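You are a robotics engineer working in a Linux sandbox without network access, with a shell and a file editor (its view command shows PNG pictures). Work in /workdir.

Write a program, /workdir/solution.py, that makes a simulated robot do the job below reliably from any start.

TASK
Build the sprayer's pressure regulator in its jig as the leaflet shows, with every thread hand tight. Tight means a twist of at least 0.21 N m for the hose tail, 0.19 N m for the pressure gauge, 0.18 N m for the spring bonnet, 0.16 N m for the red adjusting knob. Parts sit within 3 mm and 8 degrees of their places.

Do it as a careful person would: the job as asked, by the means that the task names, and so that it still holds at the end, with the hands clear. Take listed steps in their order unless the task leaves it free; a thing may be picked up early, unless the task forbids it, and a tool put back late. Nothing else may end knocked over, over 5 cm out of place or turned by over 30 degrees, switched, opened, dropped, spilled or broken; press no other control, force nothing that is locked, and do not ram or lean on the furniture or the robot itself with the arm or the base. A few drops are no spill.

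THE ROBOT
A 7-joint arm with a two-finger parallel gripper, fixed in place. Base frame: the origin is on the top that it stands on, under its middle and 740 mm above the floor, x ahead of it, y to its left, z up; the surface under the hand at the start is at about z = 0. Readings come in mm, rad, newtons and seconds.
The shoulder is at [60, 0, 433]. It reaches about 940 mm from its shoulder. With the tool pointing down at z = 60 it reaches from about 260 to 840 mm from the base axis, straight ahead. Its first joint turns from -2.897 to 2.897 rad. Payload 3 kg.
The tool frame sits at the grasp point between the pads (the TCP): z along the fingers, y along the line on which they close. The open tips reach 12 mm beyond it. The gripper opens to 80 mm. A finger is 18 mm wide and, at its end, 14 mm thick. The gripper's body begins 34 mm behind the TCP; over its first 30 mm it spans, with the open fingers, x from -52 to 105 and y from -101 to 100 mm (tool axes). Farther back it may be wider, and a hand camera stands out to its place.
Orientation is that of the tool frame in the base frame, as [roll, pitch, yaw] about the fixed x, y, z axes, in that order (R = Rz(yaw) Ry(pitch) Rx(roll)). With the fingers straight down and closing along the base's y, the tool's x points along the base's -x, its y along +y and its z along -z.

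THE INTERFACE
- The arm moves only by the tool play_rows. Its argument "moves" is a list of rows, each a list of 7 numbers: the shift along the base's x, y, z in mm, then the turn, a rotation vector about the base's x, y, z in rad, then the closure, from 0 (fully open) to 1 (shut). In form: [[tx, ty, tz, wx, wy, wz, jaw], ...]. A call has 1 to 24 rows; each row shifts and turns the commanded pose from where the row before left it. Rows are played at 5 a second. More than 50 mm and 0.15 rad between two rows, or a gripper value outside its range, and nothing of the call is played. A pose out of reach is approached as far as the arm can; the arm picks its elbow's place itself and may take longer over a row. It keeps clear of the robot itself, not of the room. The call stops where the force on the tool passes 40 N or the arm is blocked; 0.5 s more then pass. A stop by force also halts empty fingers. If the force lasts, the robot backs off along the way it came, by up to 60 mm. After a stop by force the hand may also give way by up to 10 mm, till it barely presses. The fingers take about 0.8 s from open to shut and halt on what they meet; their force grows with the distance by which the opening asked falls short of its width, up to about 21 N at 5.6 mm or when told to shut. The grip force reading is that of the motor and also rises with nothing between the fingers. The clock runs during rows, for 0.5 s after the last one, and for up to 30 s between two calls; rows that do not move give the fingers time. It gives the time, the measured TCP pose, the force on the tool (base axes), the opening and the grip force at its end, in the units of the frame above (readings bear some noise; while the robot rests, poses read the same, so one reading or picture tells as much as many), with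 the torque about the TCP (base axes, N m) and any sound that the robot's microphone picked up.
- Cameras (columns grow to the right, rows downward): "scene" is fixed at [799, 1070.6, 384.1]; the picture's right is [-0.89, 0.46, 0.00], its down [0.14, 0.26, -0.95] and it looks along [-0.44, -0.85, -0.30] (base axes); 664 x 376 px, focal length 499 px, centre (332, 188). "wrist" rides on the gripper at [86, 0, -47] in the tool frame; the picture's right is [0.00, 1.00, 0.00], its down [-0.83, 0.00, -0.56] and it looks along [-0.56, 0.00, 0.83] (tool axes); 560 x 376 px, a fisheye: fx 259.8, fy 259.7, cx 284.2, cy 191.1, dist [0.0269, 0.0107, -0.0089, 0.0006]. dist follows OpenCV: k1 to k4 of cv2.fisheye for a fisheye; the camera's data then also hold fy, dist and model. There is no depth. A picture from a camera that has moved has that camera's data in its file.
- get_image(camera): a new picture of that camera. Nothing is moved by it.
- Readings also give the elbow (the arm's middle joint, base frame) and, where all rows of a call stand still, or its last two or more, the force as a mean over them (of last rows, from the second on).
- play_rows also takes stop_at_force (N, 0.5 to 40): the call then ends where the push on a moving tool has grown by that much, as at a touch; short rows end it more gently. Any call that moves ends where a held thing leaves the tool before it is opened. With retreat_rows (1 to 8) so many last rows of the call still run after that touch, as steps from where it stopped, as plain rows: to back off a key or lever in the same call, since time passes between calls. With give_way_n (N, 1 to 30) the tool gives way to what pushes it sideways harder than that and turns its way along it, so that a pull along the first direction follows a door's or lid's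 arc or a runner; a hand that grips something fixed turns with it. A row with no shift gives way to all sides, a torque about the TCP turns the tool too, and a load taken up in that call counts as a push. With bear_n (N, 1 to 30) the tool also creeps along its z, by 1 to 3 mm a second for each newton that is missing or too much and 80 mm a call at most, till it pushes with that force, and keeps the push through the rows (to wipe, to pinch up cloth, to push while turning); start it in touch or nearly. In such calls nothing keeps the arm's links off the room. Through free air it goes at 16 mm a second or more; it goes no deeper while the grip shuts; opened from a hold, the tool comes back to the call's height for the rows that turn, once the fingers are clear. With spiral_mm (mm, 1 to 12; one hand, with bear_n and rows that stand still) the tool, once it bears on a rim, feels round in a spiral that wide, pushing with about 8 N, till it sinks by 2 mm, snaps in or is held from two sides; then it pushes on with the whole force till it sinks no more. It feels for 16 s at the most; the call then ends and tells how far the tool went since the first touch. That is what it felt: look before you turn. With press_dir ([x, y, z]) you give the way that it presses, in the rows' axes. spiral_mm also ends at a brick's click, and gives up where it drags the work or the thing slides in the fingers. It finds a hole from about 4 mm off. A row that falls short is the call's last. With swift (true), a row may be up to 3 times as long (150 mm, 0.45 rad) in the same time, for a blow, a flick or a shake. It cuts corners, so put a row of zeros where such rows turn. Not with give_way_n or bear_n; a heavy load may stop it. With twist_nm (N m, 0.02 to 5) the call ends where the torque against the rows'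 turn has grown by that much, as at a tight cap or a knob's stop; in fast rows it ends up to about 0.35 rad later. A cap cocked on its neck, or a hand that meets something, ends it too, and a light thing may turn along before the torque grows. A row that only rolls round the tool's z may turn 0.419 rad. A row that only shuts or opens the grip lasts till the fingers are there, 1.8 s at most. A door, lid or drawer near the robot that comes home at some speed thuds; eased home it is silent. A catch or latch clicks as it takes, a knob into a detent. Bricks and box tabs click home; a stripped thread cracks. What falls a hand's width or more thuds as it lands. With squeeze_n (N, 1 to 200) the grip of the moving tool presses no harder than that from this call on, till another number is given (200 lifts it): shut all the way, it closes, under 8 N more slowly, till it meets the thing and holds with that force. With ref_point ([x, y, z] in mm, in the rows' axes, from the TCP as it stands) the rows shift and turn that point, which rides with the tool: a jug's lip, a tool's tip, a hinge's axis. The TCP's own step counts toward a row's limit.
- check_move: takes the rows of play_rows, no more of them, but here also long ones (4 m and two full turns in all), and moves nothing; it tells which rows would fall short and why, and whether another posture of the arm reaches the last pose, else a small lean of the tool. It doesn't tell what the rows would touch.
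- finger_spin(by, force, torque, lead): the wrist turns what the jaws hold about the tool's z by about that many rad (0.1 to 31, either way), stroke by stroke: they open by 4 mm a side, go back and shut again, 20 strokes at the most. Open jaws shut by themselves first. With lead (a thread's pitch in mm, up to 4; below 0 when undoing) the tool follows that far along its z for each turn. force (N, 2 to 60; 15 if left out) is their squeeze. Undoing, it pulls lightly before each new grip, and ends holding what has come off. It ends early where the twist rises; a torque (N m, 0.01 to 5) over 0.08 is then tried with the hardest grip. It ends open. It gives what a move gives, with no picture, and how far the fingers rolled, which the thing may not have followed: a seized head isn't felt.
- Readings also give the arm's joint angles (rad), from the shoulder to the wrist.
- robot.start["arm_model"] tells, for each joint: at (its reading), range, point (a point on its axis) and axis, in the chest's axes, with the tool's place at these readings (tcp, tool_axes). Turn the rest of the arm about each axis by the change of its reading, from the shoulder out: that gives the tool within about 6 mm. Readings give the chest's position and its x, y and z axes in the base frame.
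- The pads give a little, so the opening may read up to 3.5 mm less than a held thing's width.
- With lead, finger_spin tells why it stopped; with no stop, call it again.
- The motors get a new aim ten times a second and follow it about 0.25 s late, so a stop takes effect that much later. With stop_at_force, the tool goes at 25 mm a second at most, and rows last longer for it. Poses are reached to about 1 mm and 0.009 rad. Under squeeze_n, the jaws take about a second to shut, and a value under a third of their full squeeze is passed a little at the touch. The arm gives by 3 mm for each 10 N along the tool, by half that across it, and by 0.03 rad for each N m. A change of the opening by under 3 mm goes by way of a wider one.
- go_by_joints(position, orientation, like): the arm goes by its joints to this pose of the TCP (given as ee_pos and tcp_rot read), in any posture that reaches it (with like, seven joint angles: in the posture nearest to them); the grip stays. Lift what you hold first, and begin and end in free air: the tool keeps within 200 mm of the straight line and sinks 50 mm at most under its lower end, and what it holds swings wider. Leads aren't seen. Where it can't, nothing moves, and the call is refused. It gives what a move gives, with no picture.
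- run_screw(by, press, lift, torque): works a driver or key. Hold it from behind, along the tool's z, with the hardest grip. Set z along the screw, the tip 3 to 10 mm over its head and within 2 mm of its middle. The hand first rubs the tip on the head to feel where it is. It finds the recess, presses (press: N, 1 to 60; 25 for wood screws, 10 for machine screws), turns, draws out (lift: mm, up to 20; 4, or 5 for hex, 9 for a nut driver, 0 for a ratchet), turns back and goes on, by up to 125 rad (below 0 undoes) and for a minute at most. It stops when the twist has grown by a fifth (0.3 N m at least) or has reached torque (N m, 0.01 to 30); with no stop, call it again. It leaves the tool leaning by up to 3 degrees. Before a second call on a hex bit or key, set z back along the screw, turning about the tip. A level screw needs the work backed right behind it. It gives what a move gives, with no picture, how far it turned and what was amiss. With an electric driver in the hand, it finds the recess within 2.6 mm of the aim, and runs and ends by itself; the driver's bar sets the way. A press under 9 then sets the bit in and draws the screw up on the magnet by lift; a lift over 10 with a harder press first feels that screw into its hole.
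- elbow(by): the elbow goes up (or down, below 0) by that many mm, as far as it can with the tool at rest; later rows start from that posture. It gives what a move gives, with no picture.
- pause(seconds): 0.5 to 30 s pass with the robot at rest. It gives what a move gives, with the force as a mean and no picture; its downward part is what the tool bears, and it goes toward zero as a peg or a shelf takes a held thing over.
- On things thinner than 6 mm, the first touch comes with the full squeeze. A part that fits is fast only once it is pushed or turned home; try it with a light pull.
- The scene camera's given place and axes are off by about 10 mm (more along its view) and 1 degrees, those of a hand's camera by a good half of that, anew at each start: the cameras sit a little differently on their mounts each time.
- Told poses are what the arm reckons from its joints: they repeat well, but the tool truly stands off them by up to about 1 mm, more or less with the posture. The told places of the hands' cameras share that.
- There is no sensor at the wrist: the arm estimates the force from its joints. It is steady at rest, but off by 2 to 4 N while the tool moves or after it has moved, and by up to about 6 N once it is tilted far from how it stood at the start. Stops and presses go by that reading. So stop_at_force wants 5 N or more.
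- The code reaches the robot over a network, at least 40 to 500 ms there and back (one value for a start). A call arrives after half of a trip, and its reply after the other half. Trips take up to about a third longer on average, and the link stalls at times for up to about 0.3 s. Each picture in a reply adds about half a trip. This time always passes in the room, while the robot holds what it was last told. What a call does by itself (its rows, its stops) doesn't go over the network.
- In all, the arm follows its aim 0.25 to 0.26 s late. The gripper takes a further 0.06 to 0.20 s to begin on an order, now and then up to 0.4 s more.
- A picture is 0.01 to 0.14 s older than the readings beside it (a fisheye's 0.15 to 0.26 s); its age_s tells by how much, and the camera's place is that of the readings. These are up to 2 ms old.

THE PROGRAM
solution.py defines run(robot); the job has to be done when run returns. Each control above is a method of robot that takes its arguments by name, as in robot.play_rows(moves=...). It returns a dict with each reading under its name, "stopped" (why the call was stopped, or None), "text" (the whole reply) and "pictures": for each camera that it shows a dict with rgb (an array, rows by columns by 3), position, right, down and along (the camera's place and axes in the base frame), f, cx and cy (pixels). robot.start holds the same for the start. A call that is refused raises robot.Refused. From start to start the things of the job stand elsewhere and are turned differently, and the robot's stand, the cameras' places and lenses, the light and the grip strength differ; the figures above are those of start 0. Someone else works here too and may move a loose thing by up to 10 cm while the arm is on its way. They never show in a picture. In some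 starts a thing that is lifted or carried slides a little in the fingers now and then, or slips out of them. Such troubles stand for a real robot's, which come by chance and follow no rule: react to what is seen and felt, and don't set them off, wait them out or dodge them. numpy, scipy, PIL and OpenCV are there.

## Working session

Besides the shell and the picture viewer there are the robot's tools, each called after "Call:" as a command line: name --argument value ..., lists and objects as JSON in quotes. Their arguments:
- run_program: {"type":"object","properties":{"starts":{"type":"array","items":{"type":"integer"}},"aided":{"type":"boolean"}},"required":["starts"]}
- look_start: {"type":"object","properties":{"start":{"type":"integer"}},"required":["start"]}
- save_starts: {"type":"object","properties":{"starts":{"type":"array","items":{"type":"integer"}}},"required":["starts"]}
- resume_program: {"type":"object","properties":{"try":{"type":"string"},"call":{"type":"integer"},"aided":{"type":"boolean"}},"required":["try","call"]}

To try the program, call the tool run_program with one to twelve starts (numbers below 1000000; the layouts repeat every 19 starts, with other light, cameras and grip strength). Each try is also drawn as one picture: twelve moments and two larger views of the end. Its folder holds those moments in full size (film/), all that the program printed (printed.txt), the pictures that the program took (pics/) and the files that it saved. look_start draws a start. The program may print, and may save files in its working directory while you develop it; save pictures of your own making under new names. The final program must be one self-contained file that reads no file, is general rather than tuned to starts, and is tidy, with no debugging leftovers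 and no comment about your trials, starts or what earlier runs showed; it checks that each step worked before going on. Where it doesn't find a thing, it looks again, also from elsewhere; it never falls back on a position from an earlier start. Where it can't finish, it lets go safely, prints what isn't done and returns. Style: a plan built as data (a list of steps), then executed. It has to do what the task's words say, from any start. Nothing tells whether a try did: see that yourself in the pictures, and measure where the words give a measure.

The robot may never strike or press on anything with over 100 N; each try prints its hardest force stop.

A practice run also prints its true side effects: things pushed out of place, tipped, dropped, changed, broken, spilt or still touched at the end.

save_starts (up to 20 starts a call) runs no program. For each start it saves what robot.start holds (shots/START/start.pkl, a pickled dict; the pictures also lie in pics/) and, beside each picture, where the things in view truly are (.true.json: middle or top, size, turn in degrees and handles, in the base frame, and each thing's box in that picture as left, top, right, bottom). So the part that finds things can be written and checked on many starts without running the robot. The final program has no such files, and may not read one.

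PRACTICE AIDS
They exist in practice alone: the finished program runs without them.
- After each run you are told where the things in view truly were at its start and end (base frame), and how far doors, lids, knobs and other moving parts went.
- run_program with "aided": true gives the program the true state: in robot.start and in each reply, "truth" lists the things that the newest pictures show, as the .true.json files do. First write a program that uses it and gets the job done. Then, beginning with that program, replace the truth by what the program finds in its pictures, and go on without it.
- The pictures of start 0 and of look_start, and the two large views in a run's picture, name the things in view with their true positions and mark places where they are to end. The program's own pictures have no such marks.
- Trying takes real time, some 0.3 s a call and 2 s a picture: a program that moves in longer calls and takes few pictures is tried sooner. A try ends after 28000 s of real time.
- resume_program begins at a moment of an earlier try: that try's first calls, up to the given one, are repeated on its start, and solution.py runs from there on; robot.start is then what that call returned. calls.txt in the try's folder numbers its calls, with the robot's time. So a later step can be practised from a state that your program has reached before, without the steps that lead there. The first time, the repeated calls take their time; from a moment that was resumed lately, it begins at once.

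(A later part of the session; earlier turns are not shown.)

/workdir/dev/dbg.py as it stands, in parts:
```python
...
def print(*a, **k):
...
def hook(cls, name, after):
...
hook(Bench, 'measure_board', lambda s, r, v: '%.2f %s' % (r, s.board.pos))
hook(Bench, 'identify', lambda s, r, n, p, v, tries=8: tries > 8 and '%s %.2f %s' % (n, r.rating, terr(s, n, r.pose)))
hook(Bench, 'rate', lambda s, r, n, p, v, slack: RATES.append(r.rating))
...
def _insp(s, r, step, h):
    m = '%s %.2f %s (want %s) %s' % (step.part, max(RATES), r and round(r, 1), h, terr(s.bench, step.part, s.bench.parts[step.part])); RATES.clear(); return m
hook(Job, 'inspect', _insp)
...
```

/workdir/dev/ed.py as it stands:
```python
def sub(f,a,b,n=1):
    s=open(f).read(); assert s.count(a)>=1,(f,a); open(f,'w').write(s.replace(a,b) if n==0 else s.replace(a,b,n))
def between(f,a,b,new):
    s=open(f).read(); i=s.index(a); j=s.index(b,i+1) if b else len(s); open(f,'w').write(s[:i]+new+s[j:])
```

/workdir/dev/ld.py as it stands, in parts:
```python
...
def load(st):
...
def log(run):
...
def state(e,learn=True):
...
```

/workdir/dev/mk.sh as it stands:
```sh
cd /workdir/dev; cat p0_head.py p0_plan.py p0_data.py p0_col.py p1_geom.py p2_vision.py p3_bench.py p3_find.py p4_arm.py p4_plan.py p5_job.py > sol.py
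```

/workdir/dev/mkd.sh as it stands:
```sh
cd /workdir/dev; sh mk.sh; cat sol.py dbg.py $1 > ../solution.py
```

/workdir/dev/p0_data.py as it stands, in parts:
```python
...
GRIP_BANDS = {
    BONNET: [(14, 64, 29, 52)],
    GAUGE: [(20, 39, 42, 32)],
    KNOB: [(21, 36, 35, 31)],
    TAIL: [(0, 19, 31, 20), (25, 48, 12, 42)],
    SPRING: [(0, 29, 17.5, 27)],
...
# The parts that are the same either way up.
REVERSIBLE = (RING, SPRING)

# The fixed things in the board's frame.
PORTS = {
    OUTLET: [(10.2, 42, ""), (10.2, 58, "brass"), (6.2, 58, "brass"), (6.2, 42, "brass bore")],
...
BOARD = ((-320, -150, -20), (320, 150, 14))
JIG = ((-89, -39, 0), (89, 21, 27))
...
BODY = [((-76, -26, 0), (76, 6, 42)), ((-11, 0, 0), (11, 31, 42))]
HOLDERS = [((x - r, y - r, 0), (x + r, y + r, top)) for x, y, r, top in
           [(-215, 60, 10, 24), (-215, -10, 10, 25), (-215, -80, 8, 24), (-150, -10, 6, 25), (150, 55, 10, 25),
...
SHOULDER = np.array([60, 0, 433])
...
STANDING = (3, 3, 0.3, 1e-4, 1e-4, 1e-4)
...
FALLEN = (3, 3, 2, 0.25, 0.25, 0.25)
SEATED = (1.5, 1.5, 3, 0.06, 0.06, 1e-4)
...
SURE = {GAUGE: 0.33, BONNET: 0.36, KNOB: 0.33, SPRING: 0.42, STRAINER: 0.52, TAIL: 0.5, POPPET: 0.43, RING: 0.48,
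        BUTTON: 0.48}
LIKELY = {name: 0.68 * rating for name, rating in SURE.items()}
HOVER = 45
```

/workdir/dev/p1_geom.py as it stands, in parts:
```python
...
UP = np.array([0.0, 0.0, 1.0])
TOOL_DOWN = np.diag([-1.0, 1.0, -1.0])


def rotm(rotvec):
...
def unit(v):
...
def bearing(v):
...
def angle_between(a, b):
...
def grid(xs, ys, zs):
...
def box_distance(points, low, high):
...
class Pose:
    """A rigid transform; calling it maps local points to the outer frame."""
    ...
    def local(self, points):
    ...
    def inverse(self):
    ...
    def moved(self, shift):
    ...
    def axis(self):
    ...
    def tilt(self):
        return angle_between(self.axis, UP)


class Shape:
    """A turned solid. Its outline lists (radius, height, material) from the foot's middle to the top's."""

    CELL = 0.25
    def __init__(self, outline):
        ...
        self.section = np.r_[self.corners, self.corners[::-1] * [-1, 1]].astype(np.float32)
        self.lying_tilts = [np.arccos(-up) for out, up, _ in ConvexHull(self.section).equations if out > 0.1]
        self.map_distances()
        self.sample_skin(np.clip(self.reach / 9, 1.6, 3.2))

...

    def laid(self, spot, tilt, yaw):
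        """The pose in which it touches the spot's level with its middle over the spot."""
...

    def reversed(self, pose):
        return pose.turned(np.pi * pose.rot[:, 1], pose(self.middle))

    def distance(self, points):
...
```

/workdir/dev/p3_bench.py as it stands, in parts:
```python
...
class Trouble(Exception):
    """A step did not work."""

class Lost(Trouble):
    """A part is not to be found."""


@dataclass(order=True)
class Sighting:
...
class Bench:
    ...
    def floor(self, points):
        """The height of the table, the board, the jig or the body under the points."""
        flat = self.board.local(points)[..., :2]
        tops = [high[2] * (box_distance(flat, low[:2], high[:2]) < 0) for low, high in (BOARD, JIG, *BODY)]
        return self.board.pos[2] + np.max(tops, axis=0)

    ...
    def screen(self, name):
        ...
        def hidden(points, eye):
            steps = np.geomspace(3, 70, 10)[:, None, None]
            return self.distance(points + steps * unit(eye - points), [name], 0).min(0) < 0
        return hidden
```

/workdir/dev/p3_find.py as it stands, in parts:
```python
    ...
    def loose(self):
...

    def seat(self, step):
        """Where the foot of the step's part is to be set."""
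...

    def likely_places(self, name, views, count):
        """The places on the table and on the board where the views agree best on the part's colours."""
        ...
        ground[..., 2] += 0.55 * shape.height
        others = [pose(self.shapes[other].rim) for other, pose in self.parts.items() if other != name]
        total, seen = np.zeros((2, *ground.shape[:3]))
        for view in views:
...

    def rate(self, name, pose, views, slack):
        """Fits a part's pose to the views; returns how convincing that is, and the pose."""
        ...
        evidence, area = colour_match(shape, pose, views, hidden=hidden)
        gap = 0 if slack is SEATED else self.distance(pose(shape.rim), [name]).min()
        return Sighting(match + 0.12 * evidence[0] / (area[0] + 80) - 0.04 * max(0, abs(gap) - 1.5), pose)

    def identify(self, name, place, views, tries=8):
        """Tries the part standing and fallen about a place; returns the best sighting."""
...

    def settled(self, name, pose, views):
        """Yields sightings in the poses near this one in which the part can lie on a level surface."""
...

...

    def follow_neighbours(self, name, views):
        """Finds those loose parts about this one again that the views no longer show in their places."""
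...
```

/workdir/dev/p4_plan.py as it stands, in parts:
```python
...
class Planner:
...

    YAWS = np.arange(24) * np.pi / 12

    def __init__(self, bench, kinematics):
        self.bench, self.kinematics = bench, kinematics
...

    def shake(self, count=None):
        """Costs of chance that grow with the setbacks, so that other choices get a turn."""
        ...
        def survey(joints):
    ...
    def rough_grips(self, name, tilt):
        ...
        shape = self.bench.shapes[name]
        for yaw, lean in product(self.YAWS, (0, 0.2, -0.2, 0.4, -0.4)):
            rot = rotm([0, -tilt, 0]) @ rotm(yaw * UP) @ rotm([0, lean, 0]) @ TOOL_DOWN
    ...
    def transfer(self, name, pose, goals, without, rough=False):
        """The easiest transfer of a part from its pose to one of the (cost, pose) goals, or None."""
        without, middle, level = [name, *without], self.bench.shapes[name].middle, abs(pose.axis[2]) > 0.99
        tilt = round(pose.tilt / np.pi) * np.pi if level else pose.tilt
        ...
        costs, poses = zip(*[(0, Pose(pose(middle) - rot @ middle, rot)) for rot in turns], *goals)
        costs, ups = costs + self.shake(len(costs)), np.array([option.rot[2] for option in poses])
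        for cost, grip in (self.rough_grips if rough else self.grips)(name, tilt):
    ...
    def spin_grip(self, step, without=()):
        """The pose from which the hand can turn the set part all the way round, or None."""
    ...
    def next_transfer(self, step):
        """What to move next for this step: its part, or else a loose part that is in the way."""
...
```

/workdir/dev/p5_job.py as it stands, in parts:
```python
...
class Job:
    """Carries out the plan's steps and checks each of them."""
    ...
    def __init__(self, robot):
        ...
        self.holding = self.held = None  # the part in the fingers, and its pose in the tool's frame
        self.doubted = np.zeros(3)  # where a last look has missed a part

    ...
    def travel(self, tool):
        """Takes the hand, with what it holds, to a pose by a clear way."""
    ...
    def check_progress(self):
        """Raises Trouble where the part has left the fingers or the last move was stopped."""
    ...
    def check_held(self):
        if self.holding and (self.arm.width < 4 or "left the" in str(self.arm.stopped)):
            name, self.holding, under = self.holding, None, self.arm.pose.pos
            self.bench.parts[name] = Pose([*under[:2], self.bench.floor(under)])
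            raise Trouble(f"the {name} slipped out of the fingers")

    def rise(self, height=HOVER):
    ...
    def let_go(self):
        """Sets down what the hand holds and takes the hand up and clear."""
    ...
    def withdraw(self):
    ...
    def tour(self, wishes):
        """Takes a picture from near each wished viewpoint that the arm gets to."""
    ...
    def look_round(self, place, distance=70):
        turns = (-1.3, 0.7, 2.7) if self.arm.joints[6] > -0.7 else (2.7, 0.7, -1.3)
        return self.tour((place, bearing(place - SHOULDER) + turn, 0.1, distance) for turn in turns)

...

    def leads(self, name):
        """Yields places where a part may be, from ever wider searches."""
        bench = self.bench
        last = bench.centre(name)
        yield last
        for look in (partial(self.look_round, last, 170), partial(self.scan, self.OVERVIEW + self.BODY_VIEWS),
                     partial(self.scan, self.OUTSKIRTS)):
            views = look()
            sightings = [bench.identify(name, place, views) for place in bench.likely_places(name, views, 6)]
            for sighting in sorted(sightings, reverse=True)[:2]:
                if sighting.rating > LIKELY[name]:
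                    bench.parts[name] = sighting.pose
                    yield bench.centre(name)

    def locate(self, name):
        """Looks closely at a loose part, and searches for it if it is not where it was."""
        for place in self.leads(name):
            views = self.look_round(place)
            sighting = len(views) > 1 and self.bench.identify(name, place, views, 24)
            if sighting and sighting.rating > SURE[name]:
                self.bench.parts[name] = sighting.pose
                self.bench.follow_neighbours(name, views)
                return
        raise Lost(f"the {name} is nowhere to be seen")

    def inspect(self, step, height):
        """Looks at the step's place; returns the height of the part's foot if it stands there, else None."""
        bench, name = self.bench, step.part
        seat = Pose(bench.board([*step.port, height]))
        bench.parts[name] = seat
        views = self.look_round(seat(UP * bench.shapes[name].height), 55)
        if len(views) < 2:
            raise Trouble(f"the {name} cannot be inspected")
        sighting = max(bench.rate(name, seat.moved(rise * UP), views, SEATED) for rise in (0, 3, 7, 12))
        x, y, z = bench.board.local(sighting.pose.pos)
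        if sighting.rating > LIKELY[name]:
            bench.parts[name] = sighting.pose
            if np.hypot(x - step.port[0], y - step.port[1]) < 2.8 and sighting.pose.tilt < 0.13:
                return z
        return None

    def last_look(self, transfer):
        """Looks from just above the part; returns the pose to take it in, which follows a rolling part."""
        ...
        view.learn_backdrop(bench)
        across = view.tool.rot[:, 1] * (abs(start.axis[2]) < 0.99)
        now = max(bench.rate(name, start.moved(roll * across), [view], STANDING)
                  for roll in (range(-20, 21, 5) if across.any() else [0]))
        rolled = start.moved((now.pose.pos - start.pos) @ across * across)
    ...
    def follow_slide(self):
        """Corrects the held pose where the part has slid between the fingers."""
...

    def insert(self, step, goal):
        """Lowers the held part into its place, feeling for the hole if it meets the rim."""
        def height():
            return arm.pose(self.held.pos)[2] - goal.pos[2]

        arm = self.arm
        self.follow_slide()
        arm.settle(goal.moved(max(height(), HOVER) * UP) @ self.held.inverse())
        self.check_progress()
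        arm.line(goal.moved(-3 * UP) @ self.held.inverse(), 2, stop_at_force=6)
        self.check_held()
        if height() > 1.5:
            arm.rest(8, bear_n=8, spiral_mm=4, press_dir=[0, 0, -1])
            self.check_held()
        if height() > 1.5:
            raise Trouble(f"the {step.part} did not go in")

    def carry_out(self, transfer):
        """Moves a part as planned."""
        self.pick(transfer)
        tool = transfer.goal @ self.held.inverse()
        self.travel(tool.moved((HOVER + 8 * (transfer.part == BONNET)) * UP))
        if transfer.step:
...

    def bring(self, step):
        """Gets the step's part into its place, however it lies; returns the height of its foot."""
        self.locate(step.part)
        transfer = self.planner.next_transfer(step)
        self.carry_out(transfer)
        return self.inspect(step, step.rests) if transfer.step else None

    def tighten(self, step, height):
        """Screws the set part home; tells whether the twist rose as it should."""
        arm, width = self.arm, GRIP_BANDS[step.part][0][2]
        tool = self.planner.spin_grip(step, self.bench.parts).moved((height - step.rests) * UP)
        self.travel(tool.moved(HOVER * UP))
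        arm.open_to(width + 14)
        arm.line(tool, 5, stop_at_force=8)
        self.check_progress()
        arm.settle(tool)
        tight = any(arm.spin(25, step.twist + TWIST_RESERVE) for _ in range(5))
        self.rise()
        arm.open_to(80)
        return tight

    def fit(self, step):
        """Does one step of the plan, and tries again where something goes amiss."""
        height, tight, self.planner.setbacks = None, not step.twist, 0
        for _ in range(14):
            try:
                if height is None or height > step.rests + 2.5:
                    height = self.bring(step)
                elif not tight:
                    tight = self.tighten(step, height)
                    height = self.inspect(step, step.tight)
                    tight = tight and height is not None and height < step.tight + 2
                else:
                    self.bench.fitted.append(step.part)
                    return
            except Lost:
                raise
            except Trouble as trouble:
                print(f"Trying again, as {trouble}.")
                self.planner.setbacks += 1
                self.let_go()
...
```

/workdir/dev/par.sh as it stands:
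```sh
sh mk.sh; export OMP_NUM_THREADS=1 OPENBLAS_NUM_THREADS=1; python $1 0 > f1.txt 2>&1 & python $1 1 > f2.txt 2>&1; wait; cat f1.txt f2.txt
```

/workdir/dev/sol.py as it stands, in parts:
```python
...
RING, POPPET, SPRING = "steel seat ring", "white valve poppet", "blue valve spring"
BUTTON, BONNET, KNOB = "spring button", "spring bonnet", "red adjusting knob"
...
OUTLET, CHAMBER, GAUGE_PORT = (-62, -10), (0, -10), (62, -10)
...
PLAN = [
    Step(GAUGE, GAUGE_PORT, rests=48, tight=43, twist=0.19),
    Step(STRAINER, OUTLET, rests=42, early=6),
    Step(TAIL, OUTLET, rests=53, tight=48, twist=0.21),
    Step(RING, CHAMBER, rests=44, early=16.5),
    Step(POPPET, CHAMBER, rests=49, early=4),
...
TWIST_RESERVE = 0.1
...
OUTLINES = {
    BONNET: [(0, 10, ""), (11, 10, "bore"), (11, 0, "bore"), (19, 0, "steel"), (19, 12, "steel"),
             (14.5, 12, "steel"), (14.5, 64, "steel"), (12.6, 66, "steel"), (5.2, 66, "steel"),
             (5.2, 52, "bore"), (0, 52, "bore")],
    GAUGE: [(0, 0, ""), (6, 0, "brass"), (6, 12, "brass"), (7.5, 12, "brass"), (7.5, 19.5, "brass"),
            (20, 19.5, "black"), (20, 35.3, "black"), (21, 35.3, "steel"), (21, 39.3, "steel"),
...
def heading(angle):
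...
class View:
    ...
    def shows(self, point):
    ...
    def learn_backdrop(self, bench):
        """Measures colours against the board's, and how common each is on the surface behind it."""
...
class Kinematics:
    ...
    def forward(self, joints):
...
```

```bash
cd /workdir/dev; python - <<'E'
from ed import *
between('p3_bench.py','class Lost','@dataclass(order','')
sub('p0_data.py','''REVERSIBLE = (RING, SPRING)
''','''REVERSIBLE = (RING, SPRING)
# The parts that can be taken for each other from afar.
DOUBLES = {RING: BUTTON, BUTTON: RING}
''')
sub('p0_data.py','''HOVER = 45''','''SURE_IN_PORT = 0.27

HOVER = 45
MOST_SETBACKS, MOST_ROUNDS = 10, 100''')
sub('p0_data.py','''HOLDERS = ''','''PORT_TOPS = [((x - r, y - r, 0), (x + r, y + r, top)) for (x, y), r, top in
             [(OUTLET, 10, 58), (CHAMBER, 14, 64), (GAUGE_PORT, 10, 51)]]
HOLDERS = ''')
sub('p3_bench.py','''        tops = [high[2] * (box_distance(flat, low[:2], high[:2]) < 0) for low, high in (BOARD, JIG, *BODY)]''','''        tops = [high[2] * (box_distance(flat, low[:2], high[:2]) < 0) for low, high in (BOARD, JIG, *BODY, *PORT_TOPS)]''')
sub('p3_bench.py','''unit(eye - points), [name], 0).min(0) < 0''','''unit(eye - points), self.kin(name), 0).min(0) < 0''')
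sub('p1_geom.py','''        self.lying_tilts = [np.arccos(-up) for out, up, _ in ConvexHull(self.section).equations if out > 0.1]
''','''        hull = ConvexHull(self.section)
        self.lying_tilts = [np.arccos(-up) for (out, up, _), (a, b) in zip(hull.equations, self.section[hull.simplices])
                            if out > 0.1 and np.linalg.norm(b - a) > 3]
''')
sub('p3_find.py','''    def seat(self''','''    def kin(self, name):
        """The part, and its double while that is loose."""
        return [name, *(other for other in self.loose() if other == DOUBLES.get(name))]

    def at_port(self, step):
        return np.linalg.norm(self.board.local(self.centre(step.part))[:2] - step.port) < 20

    def seat(self''')
sub('p3_find.py','''for other, pose in self.parts.items() if other != name]
        total''','''for other, pose in self.parts.items() if other not in self.kin(name)]
        total''')
sub('p3_find.py','''self.distance(pose(shape.rim), [name]).min()
        return Sighting(match + 0.12 * evidence[0] / (area[0] + 80) - 0.04 * max(0, abs(gap) - 1.5), pose)''','''self.distance(pose(shape.skin), self.kin(name)).min()
        return Sighting(match + 0.12 * evidence[0] / (area[0] + 80) - 0.05 * max(0, gap - 2.5, -gap - 1.5), pose)''')
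between('p3_find.py','    def identify','    def settled','''    def guesses(self, name, place, views):
        """Yields the part standing and fallen about a place, each time shifted to where its colours fit best."""
        shape = self.shapes[name]
        ticks = np.linspace(-0.55, 0.55, 7) * shape.reach
        shifts = grid(ticks, ticks, [0])
        for level in set(self.floor(place + 1.5 * shifts)):
            for tilt, yaw in [(0, 0), (np.pi, 0), *product(shape.lying_tilts, YAWS[::2])]:
                pose = shape.laid([*place[:2], level], tilt, yaw)
                sunk = -self.distance(pose(shape.rim[::3]) + shifts[:, None], self.kin(name)).min(1)
                evidence, area = colour_match(shape, pose, views, shifts)
                evidence -= 0.3 * area * np.maximum(sunk - 2, 0)
                yield Sighting(evidence.max(), pose.moved(shifts[evidence.argmax()]))

    def identify(self, name, place, views):
        """The best sighting of the part about a place."""
        views = sorted(views, key=lambda view: np.linalg.norm(view.pose.pos - place) + 999 * (not view.shows(place)))[:5]
        shape, poses = self.shapes[name], [guess.pose for guess in sorted(self.guesses(name, place, views))]
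        standing = [self.rate(name, pose, views, STANDING) for pose in poses if not pose.lies]
        poses = [pose for pose in poses if pose.lies][-8:]
        if name in self.parts and np.linalg.norm(self.centre(name) - place) < 5:
            poses.append(self.parts[name])
        fallen = max(self.rate(name, pose, views, FALLEN) for pose in poses)
        if fallen.rating > LIKELY[name] and max(standing).rating < SURE[name] + 0.2:
            centre = fallen.pose(shape.middle)
            poses = [fallen.pose, *(shape.centred(centre, *turn) for turn in product(shape.lying_tilts, YAWS[::2]))]
            fallen = max(self.rate(name, pose, views, FALLEN) for pose in poses)
        fallen = self.rate(name, fallen.pose, views, FALLEN)
        options = [(0, fallen), *((0.04, resting) for resting in self.settled(name, fallen.pose, views)),
                   *((0.07 - 0.006 * sighting.pose.tilt, sighting) for sighting in standing)]
        best = max(options, key=lambda option: option[0] + option[1].rating)[1]
        return replace(best, pose=shape.reversed(best.pose)) if name in REVERSIBLE and best.pose.axis[2] < 0 else best

''')
sub('p3_find.py','''    def follow_neighbours''','''    def confirm(self, name, place, views):
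        """Takes the part's pose from close views of a place; tells whether they show it, and not its double."""
        sightings = {other: self.identify(other, place, views) for other in self.kin(name)}
        seen = max(sightings, key=sightings.get)
        if sightings[seen].rating < SURE[seen]:
            return False
        if seen != name:
            self.parts[name] = self.parts[seen]
        self.parts[seen] = sightings[seen].pose
        return seen == name

    def follow_neighbours''')
sub('p1_geom.py','''TOOL_DOWN = np.diag([-1.0, 1.0, -1.0])
''','''TOOL_DOWN = np.diag([-1.0, 1.0, -1.0])
YAWS = np.arange(24) * np.pi / 12
''')
sub('p1_geom.py','''        return angle_between(self.axis, UP)
''','''        return angle_between(self.axis, UP)

    @property
    def lies(self):
        return abs(self.axis[2]) < 0.99
''')
between('p1_geom.py','    def laid(','    def reversed','''    def centred(self, centre, tilt, yaw):
        rot = rotm(yaw * UP) @ rotm([0, tilt, 0])
        return Pose(centre - rot @ self.middle, rot)

    def laid(self, spot, tilt, yaw):
        """The pose in which it touches the spot's level with its middle over the spot."""
        pose = self.centred(spot, tilt, yaw)
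        return pose.moved((spot[2] - pose(self.rim)[:, 2].min()) * UP)

''')
sub('p4_plan.py','''    YAWS = np.arange(24) * np.pi / 12

''','')
sub('p4_plan.py','self.YAWS','YAWS',0)
between('p4_plan.py','        without, middle, level','        costs, ups','''        without, shape = [name, *without], self.bench.shapes[name]
        tilt, yaws = (pose.tilt, [bearing(pose.axis)]) if pose.lies else (round(pose.tilt / np.pi) * np.pi, YAWS)
        count, options = len(yaws), []
        costs, poses = zip(*[(0, shape.centred(pose(shape.middle), tilt, yaw)) for yaw in yaws], *goals)
''')

between('p5_job.py','    def leads','    def last_look','''    def leads(self, name):
        """Yields places where a part may be, from ever wider searches."""
        bench = self.bench
        last = bench.centre(name)
        yield last
        if np.linalg.norm(bench.centre(name) - last) > 10:
            yield bench.centre(name)
        for look in (partial(self.look_round, last, 170), partial(self.scan, self.OVERVIEW + self.BODY_VIEWS),
                     partial(self.scan, self.OUTSKIRTS)):
            views = look()
            sightings = [bench.identify(name, place, views) for place in bench.likely_places(name, views, 6)]
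            for sighting in sorted(sightings, reverse=True)[:2]:
                if sighting.rating > LIKELY[name]:
                    bench.parts[name] = sighting.pose
                    yield bench.centre(name)

    def locate(self, name):
        """Looks closely at a loose part, and searches for it if it is not where it was."""
        for place in self.leads(name):
            views = self.look_round(place)
            if len(views) > 1 and self.bench.confirm(name, place, views):
                self.bench.follow_neighbours(name, views)
                return
        raise Trouble(f"the {name} is nowhere to be seen")

    def inspect(self, step, height):
        """Looks at the step's port; tells whether the part stands in it, upright, with its foot at the height."""
        bench, name = self.bench, step.part
        seat = Pose(bench.board([*step.port, height]))
        views = self.look_round(seat(UP * bench.shapes[name].height), 55)
        if len(views) < 2:
            raise Trouble(f"the {name} cannot be inspected")
        sightings = [bench.rate(name, seat.moved(rise * UP), views, SEATED) for rise in (0, 3, 7, 12)]
        best = max(replace(s, rating=s.rating - 0.006 * abs(s.pose.pos[2] - seat.pos[2])) for s in sightings)
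        if best.rating < SURE_IN_PORT:
            return False
        bench.parts[name] = best.pose
        x, y, z = best.pose.pos - seat.pos
        return np.hypot(x, y) < 2.8 and z < 2.4 and best.pose.tilt < 0.13

    def take_stock(self, step):
        """After a fall, finds the fallen part and makes sure that it has knocked no other out of the port."""
        name, self.dropped = self.dropped, None
        if name != step.part:
            self.locate(name)
        for earlier in reversed(PLAN):
            if earlier.port == step.port and earlier.part in self.bench.fitted:
                if earlier.twist or self.inspect(earlier, earlier.rests):
                    return
                self.bench.fitted.remove(earlier.part)

''')
sub('p5_job.py','''        across = view.tool.rot[:, 1] * (abs(start.axis[2]) < 0.99)
''','''        across = unit(np.cross(UP, start.axis)) * start.lies
''')
sub('p5_job.py','if across.any() else','if start.lies else')
sub('p5_job.py','''            name, self.holding, under = self.holding, None, self.arm.pose.pos
            self.bench.parts[name] = Pose([*under[:2], self.bench.floor(under)])
            raise Trouble(f"the {name} slipped''','''            self.dropped, self.holding, under = self.holding, None, self.arm.pose(self.held.pos)
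            self.bench.parts[self.dropped] = Pose([*under[:2], self.bench.floor(under)])
            raise Trouble(f"the {self.dropped} slipped''')
sub('p5_job.py','''        self.doubted = np''','''        self.dropped = None  # the part that has last slipped out of them
        self.doubted = np''')
sub('p5_job.py','''        return self.tour((place, bearing(place - SHOULDER) + turn, 0.1, distance) for turn in turns)''','''        ahead = bearing(place - SHOULDER) + 0.5 * self.planner.shake()
        return self.tour((place, ahead + turn, 0.1, distance) for turn in turns)''')
between('p5_job.py','    def insert','    def carry_out','''    def insert(self, step, goal):
        """Lowers the held part into its place; presses it lightly if it sticks, then feels for the hole."""
        def height():
            return arm.pose(self.held.pos)[2] - goal.pos[2]

        arm, hover = self.arm, self.arm.pose
        press = partial(arm.rest, 8, bear_n=8, press_dir=[0, 0, -1])
        for _ in range(2):
            self.follow_slide()
            arm.settle(goal.moved(max(height(), HOVER) * UP) @ self.held.inverse())
            self.check_progress()
            lower = partial(arm.line, goal.moved(-3 * UP) @ self.held.inverse(), 2, stop_at_force=6)
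            for move in (lower, press, partial(press, spiral_mm=3)):
                move()
                self.check_held()
                if height() < 1.8:
                    return
            self.rise(hover.pos[2] - arm.pose.pos[2])
            self.check_progress()
        raise Trouble(f"the {step.part} did not go in")

''')
between('p5_job.py','    def bring',None,'''    def bring(self, step):
        """Moves the step's part into its place or nearer to that, or else moves what is in its way."""
        self.locate(step.part)
        if self.dropped and not self.bench.at_port(step):
            self.take_stock(step)
            return
        transfer = self.planner.next_transfer(step)
        if transfer.part != step.part:
            self.locate(transfer.part)
            transfer = self.planner.next_transfer(step)
        self.carry_out(transfer)

    def screw(self, step, angle, runs):
        """Turns the set part on its thread; tells whether the twist rose to more than is asked."""
        arm, bench = self.arm, self.bench
        height = bench.parts[step.part].pos[2] - bench.seat(step)[2]
        tool = self.planner.spin_grip(step, bench.parts).moved(height * UP)
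        self.travel(tool.moved(HOVER * UP))
        arm.open_to(GRIP_BANDS[step.part][0][2] + 14)
        arm.line(tool, 5, stop_at_force=8)
        self.check_progress()
        arm.settle(tool)
        torque = step.twist + TWIST_RESERVE if angle > 0 else 3 * step.twist
        risen = any(arm.spin(angle, torque) for _ in range(runs))
        self.let_go()
        return risen

    def tighten(self, step):
        """Screws the set part home, and undoes it again where the thread did not take it there."""
        if not self.screw(step, 25, 5):
            raise Trouble(f"the {step.part} did not get tight")
        if not self.inspect(step, step.tight):
            self.screw(step, -25, 2)
            raise Trouble(f"the {step.part} got tight before it was home")

    def build(self):
        """Works through the plan, and tries again where something goes amiss."""
        bench, planner = self.bench, self.planner
        for _ in range(MOST_ROUNDS):
            step = next((step for step in PLAN if step.part not in bench.fitted), None)
            if step is None:
                return
            try:
                if not (bench.at_port(step) and self.inspect(step, step.rests)):
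                    self.bring(step)
                    continue
                if step.twist:
                    self.tighten(step)
                bench.fitted.append(step.part)
                planner.setbacks = 0
                print(f"The {step.part} is fitted.")
            except Trouble as trouble:
                planner.setbacks += 1
                if planner.setbacks > MOST_SETBACKS:
                    raise
                print(f"Trying again, as {trouble}.")
                self.let_go()
        raise Trouble("the work does not get on")


def run(robot):
    job = Job(robot)
    try:
        job.survey()
        job.build()
    except (Trouble, robot.Refused) as trouble:
        job.let_go()
        left = [step.part for step in PLAN if step.part not in job.bench.fitted]
        print(f"Stopped, as {trouble}. Not fitted: {', '.join(left)}.")
    job.withdraw()
''')
sub('dbg.py','''hook(Bench, 'identify', lambda s, r, n, p, v, tries=8: tries > 8 and''','''hook(Bench, 'identify', lambda s, r, n, p, v: any(f.name == 'confirm' for f in traceback.extract_stack()[-5:]) and''')
sub('dbg.py','r and round(r, 1), h','r, h')
E
sh mk.sh; cat t5.py; python t14.py | head -4 | sed 's/np.float64//g'
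```

```text
from ld import *
GT=pickle.load(open('gt.pkl','rb'))
for st in list(FILES)[int(sys.argv[1])::2]:
    B,V=load(st); W=[v for v in V if v.tag=='survey']; t0=time.time()
    for v in W: v.learn_backdrop(B)
    line=[]; N=list(OUTLINES)
    for g in [[n] for n in N[:7]]+[N[7:]]:
      for n,s in B.search(g,W,3).items():
        c=np.array(W[-1].T[n]['centre']); g=Pose(*GT[st,n]); B.parts[n]=p=s.pose
        e=np.linalg.norm(B.centre(n)-c); a=np.degrees(angle_between(p.axis,g.axis))
        line.append('%s %.2f%s'%(n.split()[-1][:3],s.rating,'' if e<3.5 and a<8 else ' !%.0fmm,%.0fdeg'%(e,a)))
    print(st,' | '.join(line),'%.0fs'%(time.time()-t0),flush=True)
steel seat ring steel seat ring [(0.42), (0.42), (0.42), (0.62), (0.42)]
steel seat ring spring button [(0.58), (0.58), (0.58), (0.58), (0.58)]
spring button steel seat ring [(0.5), (0.5), (0.5), (0.49), (0.5)]
spring button spring button [(0.64), (0.64), (0.64), (0.63), (0.64)]
```

```bash
cd /workdir/dev; cat > t14.py <<'E'
from ld import *
L=log('013_start74'); B,v=state(L[12],0); V=[]
for e in L[:11]:
    e.update({k:L[12][k] for k in ('board','leaflet','mount','parts')}); V.append(state(e)[1])
del B.parts[RING],B.parts[BUTTON]
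c=np.array(L[12]['truth'][RING]['centre'],float); sh=B.shapes[RING]
W=sorted(V,key=lambda v:np.linalg.norm(v.pose.pos-c)+999*(not v.shows(c)))[:5]
f=lambda p:(B.board.local(p(sh.middle)).round(1),(p.axis@B.board.rot).round(2))
print(B.board.local(c))
for g in sorted(B.guesses(RING,c,W))[::-1][:26:2]:
    s=B.rate(RING,g.pose,W,FALLEN); print('%.0f'%g.rating,*f(g.pose),'%.2f'%s.rating,*f(s.pose))
print(*f(B.identify(RING,c,V).pose))
E
python t14.py
```

```text
[  71.91 -164.84    9.57]
1215 [  71.9 -161.9    9.8] [ 0.97 -0.26 -0.  ] 0.20 [  70.  -155.9    7.8] [ 0.96 -0.27  0.07]
1205 [  71.9 -161.9    9.8] [ 0.97  0.26 -0.  ] 0.36 [  69.2 -158.1    7.3] [ 1.   -0.09  0.  ]
1133 [  71.9 -161.9    9.8] [ 0.71  0.71 -0.  ] 0.23 [  68.  -157.8    9. ] [0.88 0.47 0.06]
1078 [  71.9 -161.9    9.8] [ 0.71 -0.71 -0.  ] 0.26 [  73.  -157.1    7.6] [ 0.74 -0.62 -0.25]
1040 [  71.9 -164.8    9.8] [ 0.26  0.97 -0.  ] 0.62 [  71.5 -165.8    9.5] [ 0.19  0.98 -0.08]
972 [  71.9 -164.8    9.8] [-0.26  0.97  0.  ] 0.62 [  71.6 -165.6    9.6] [ 0.16  0.99 -0.06]
860 [  73.4 -163.3    6. ] [0. 0. 1.] 0.36 [  73.  -158.7    4.9] [-0.05  0.18  0.98]
[  72.8 -158.6    5.9] [0. 0. 1.]
```

```bash
cd /workdir/dev; python - <<'E'
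from ed import *
sub('p3_find.py','''    def guesses(''','''    def ways_to_lie(self, name):
        return list(product(self.shapes[name].lying_tilts, YAWS[:12 if name in REVERSIBLE else 24:2]))

    def guesses(''')
sub('p3_find.py','*product(shape.lying_tilts, YAWS[::2])]','*self.ways_to_lie(name)]')
sub('p3_find.py','in product(shape.lying_tilts, YAWS[::2]))]','in self.ways_to_lie(name))]')
sub('p3_find.py','[-8:]','[-12:]')
E
sh par.sh t5.py
```

```text
19 bon 0.67 | gau 0.67 | kno 0.79 | tai 0.87 | spr 1.01 | str 0.96 | pop 0.80 | rin 0.64 | but 0.96 39s
29 bon 0.69 | gau 0.59 | kno 0.86 | tai 0.81 | spr 1.05 | str 0.97 | pop 0.77 | rin 0.69 | but 0.90 39s
35 bon 0.67 | gau 0.57 | kno 0.74 | tai 0.96 | spr 1.01 | str 0.97 | pop 0.92 | rin 0.57 | but 0.90 41s
40 bon 0.68 | gau 0.68 | kno 0.89 | tai 0.99 | spr 1.01 | str 0.86 | pop 0.79 | rin 0.66 | but 0.69 43s
42 bon 0.68 | gau 0.79 | kno 0.86 | tai 0.94 | spr 1.01 | str 0.93 | pop 0.93 | rin 0.54 | but 0.93 40s
45 bon 0.68 | gau 0.56 | kno 0.57 | tai 0.92 | spr 0.94 | str 0.88 | pop 0.76 | rin 0.74 | but 0.96 35s
47 bon 0.71 | gau 0.63 | kno 0.89 | tai 0.93 | spr 0.94 | str 0.87 | pop 0.99 | rin 0.71 | but 0.73 42s
50 bon 0.60 | gau 0.63 | kno 0.77 | tai 0.87 | spr 1.02 | str 0.89 | pop 0.89 | rin 0.62 | but 0.73 38s
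53 bon 0.57 | gau 0.76 | kno 0.85 | tai 0.89 | spr 0.97 | str 0.94 | pop 0.85 | rin 0.72 | but 0.60 41s
20 bon 0.66 | gau 0.57 | kno 0.85 | tai 0.73 | spr 0.93 | str 0.92 | pop 0.70 | rin 0.59 | but 0.96 41s
32 bon 0.68 | gau 0.64 | kno 0.77 | tai 0.88 | spr 0.80 | str 0.75 | pop 0.71 | rin 0.52 !3mm,20deg | but 0.73 41s
36 bon 0.69 | gau 0.77 | kno 0.91 | tai 0.86 | spr 1.01 | str 0.94 | pop 0.90 | rin 0.42 !8mm,90deg | but 0.75 !3mm,13deg 42s
41 bon 0.68 | gau 0.54 | kno 0.87 | tai 0.96 | spr 1.08 | str 0.84 | pop 0.80 | rin 0.64 | but 0.92 42s
44 bon 0.74 | gau 0.73 | kno 0.69 | tai 0.95 | spr 0.98 | str 0.82 | pop 0.95 | rin 0.62 | but 0.79 38s
46 bon 0.71 | gau 0.61 | kno 0.75 | tai 0.82 | spr 0.95 | str 0.90 | pop 0.78 | rin 0.69 | but 0.60 40s
49 bon 0.69 | gau 0.48 | kno 0.84 | tai 0.95 | spr 0.84 | str 0.99 | pop 0.79 | rin 0.67 | but 0.59 42s
52 bon 0.65 | gau 0.66 | kno 0.74 | tai 0.93 | spr 0.96 | str 0.96 | pop 0.85 | rin 0.62 | but 0.87 39s
56 bon 0.66 | gau 0.63 | kno 0.80 | tai 0.69 | spr 1.02 | str 0.96 | pop 0.89 | rin 0.60 | but 0.88 36s
```

```bash
cd /workdir/dev; cat > t16.py <<'E'
from ld import *
GT=pickle.load(open('gt.pkl','rb'))
st=(36,32)[int(sys.argv[1])]
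B,V=load(st); B.parts={n:Pose(*GT[st,n]) for n in OUTLINES}
for n in (RING,BUTTON if st==36 else POPPET):
    c=B.centre(n); g=B.parts.pop(n)
    for tag in (0,1):
        W=sorted([v for v in V if v.shows(c) and (v.tag=='survey')==tag],key=lambda v:np.linalg.norm(v.pose.pos-c))[:3+2*tag]
        for v in W: v.learn_backdrop(B)
        R=[B.identify(n,c+7*heading(a),W) for a in YAWS[::4]]
        print(st,n,tag,[round(np.linalg.norm(v.pose.pos-c)) for v in W],' '.join('%.2f/%.0f'%(s.rating,np.linalg.norm(s.pose(B.shapes[n].middle)-c)) for s in R), n in DOUBLES and '%.2f'%B.identify(DOUBLES[n],c,W).rating)
E
sh par.sh t16.py
```

```text
36 steel seat ring 0 [171, 189, 218] 0.51/0 0.51/0 0.51/0 0.51/0 0.51/0 0.51/0 0.42
36 steel seat ring 1 [223, 269, 285, 299, 334] 0.42/8 0.46/0 0.46/0 0.46/0 0.46/0 0.46/0 0.52
36 spring button 0 [181, 363, 441] 0.66/1 0.66/1 0.66/1 0.66/1 0.66/1 0.66/1 0.49
36 spring button 1 [259, 332, 356, 382, 387] 0.74/2 0.74/2 0.71/3 0.71/3 0.74/2 0.71/3 0.61
32 steel seat ring 0 [169, 182, 250] 0.72/1 0.72/1 0.72/1 0.72/1 0.72/1 0.72/1 0.56
32 steel seat ring 1 [285, 311, 332, 377, 386] 0.52/3 0.52/3 0.52/3 0.52/3 0.52/3 0.52/3 0.45
32 white valve poppet 0 [138, 154, 187] 0.78/0 0.78/0 0.78/0 0.78/0 0.78/0 0.78/0 False
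32 white valve poppet 1 [231, 280, 307, 352, 383] 0.71/0 0.71/0 0.71/0 0.71/0 0.71/0 0.71/0 False
```

```bash
cd /workdir/dev; python - <<'E'
from ed import *
between('p3_find.py','    def confirm','    def follow_neighbours','''    def confirm(self, name, place, views):
        """The part's sighting in close views of a place; where they show its double, the two change places."""
        sightings = {other: self.identify(other, place, views) for other in self.kin(name)}
        seen = max(sightings, key=sightings.get)
        if seen != name and sightings[seen].rating > SURE[seen]:
            self.parts[name], self.parts[seen] = self.parts[seen], sightings[seen].pose
            return Sighting(0, None)
        return sightings[name]

''')
between('p5_job.py','    def locate','    def inspect','''    def locate(self, name):
        """Looks closely at a loose part, and searches for it if it is not where it was."""
        bench = self.bench
        last, best = bench.parts[name], Sighting(0.85 * SURE[name], None)
        for place in self.leads(name):
            views = self.look_round(place)
            if len(views) > 1:
                best = max(best, bench.confirm(name, place, views))
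            if best.rating > SURE[name]:
                break
        bench.parts[name] = best.pose or last
        if not best.pose:
            raise Trouble(f"the {name} is nowhere to be seen")
        bench.follow_neighbours(name, views)

''')
E
cat > x2.py <<'E'

_travel = Job.travel; _rng = []
def _t(self, tool):
    if not _rng: _rng.append(np.random.default_rng(int(self.robot.start['pictures']['wrist']['rgb'].sum())))
    rng = _rng[0]; K = self.planner.kinematics
    if self.holding and self.planner.setbacks < 1 and rng.random() < .5 and K.posture(tool) is not None:
        cloud = np.r_[hand_cloud(20, 20)[0], self.held(self.bench.shapes[self.holding].rim)]
        route = next(self.planner.routes(self.arm.joints, K.posture(tool), cloud, [self.holding]), None)
        if route:
            u = min(rng.random() * 1.2, .999) * len(route); k = int(u)
            for j in route[:k]: self.arm.swing(K.forward(j)[0], j)
            j = self.arm.joints + (route[k] - self.arm.joints) * (u - k); self.arm.swing(K.forward(j)[0], j)
            dprint('DROP', self.holding, self.bench.board.local(self.arm.pose(self.held.pos)).round()); self.arm.open_to(self.arm.width + 12); self.arm.open_to(0)
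            if self.arm.width > 4: self.arm.open_to(self.arm.width + 12); self.rise(); self.arm.open_to(0)
    _travel(self, tool)
Job.travel = _t
_ins = Job.inspect
def _i2(self, step, h):
    r = _ins(self, step, h)
    if h == step.tight and self.planner.setbacks < 1 and _rng[0].random() < .3: dprint('FAKE'); return False
    return r
Job.inspect = _i2
E
sh mkd.sh x2.py; python -c "import ast;ast.parse(open('../solution.py').read())"; python -m pyflakes sol.py 2>&1 | head
```

```text
python3.13: No module named pyflakes
```

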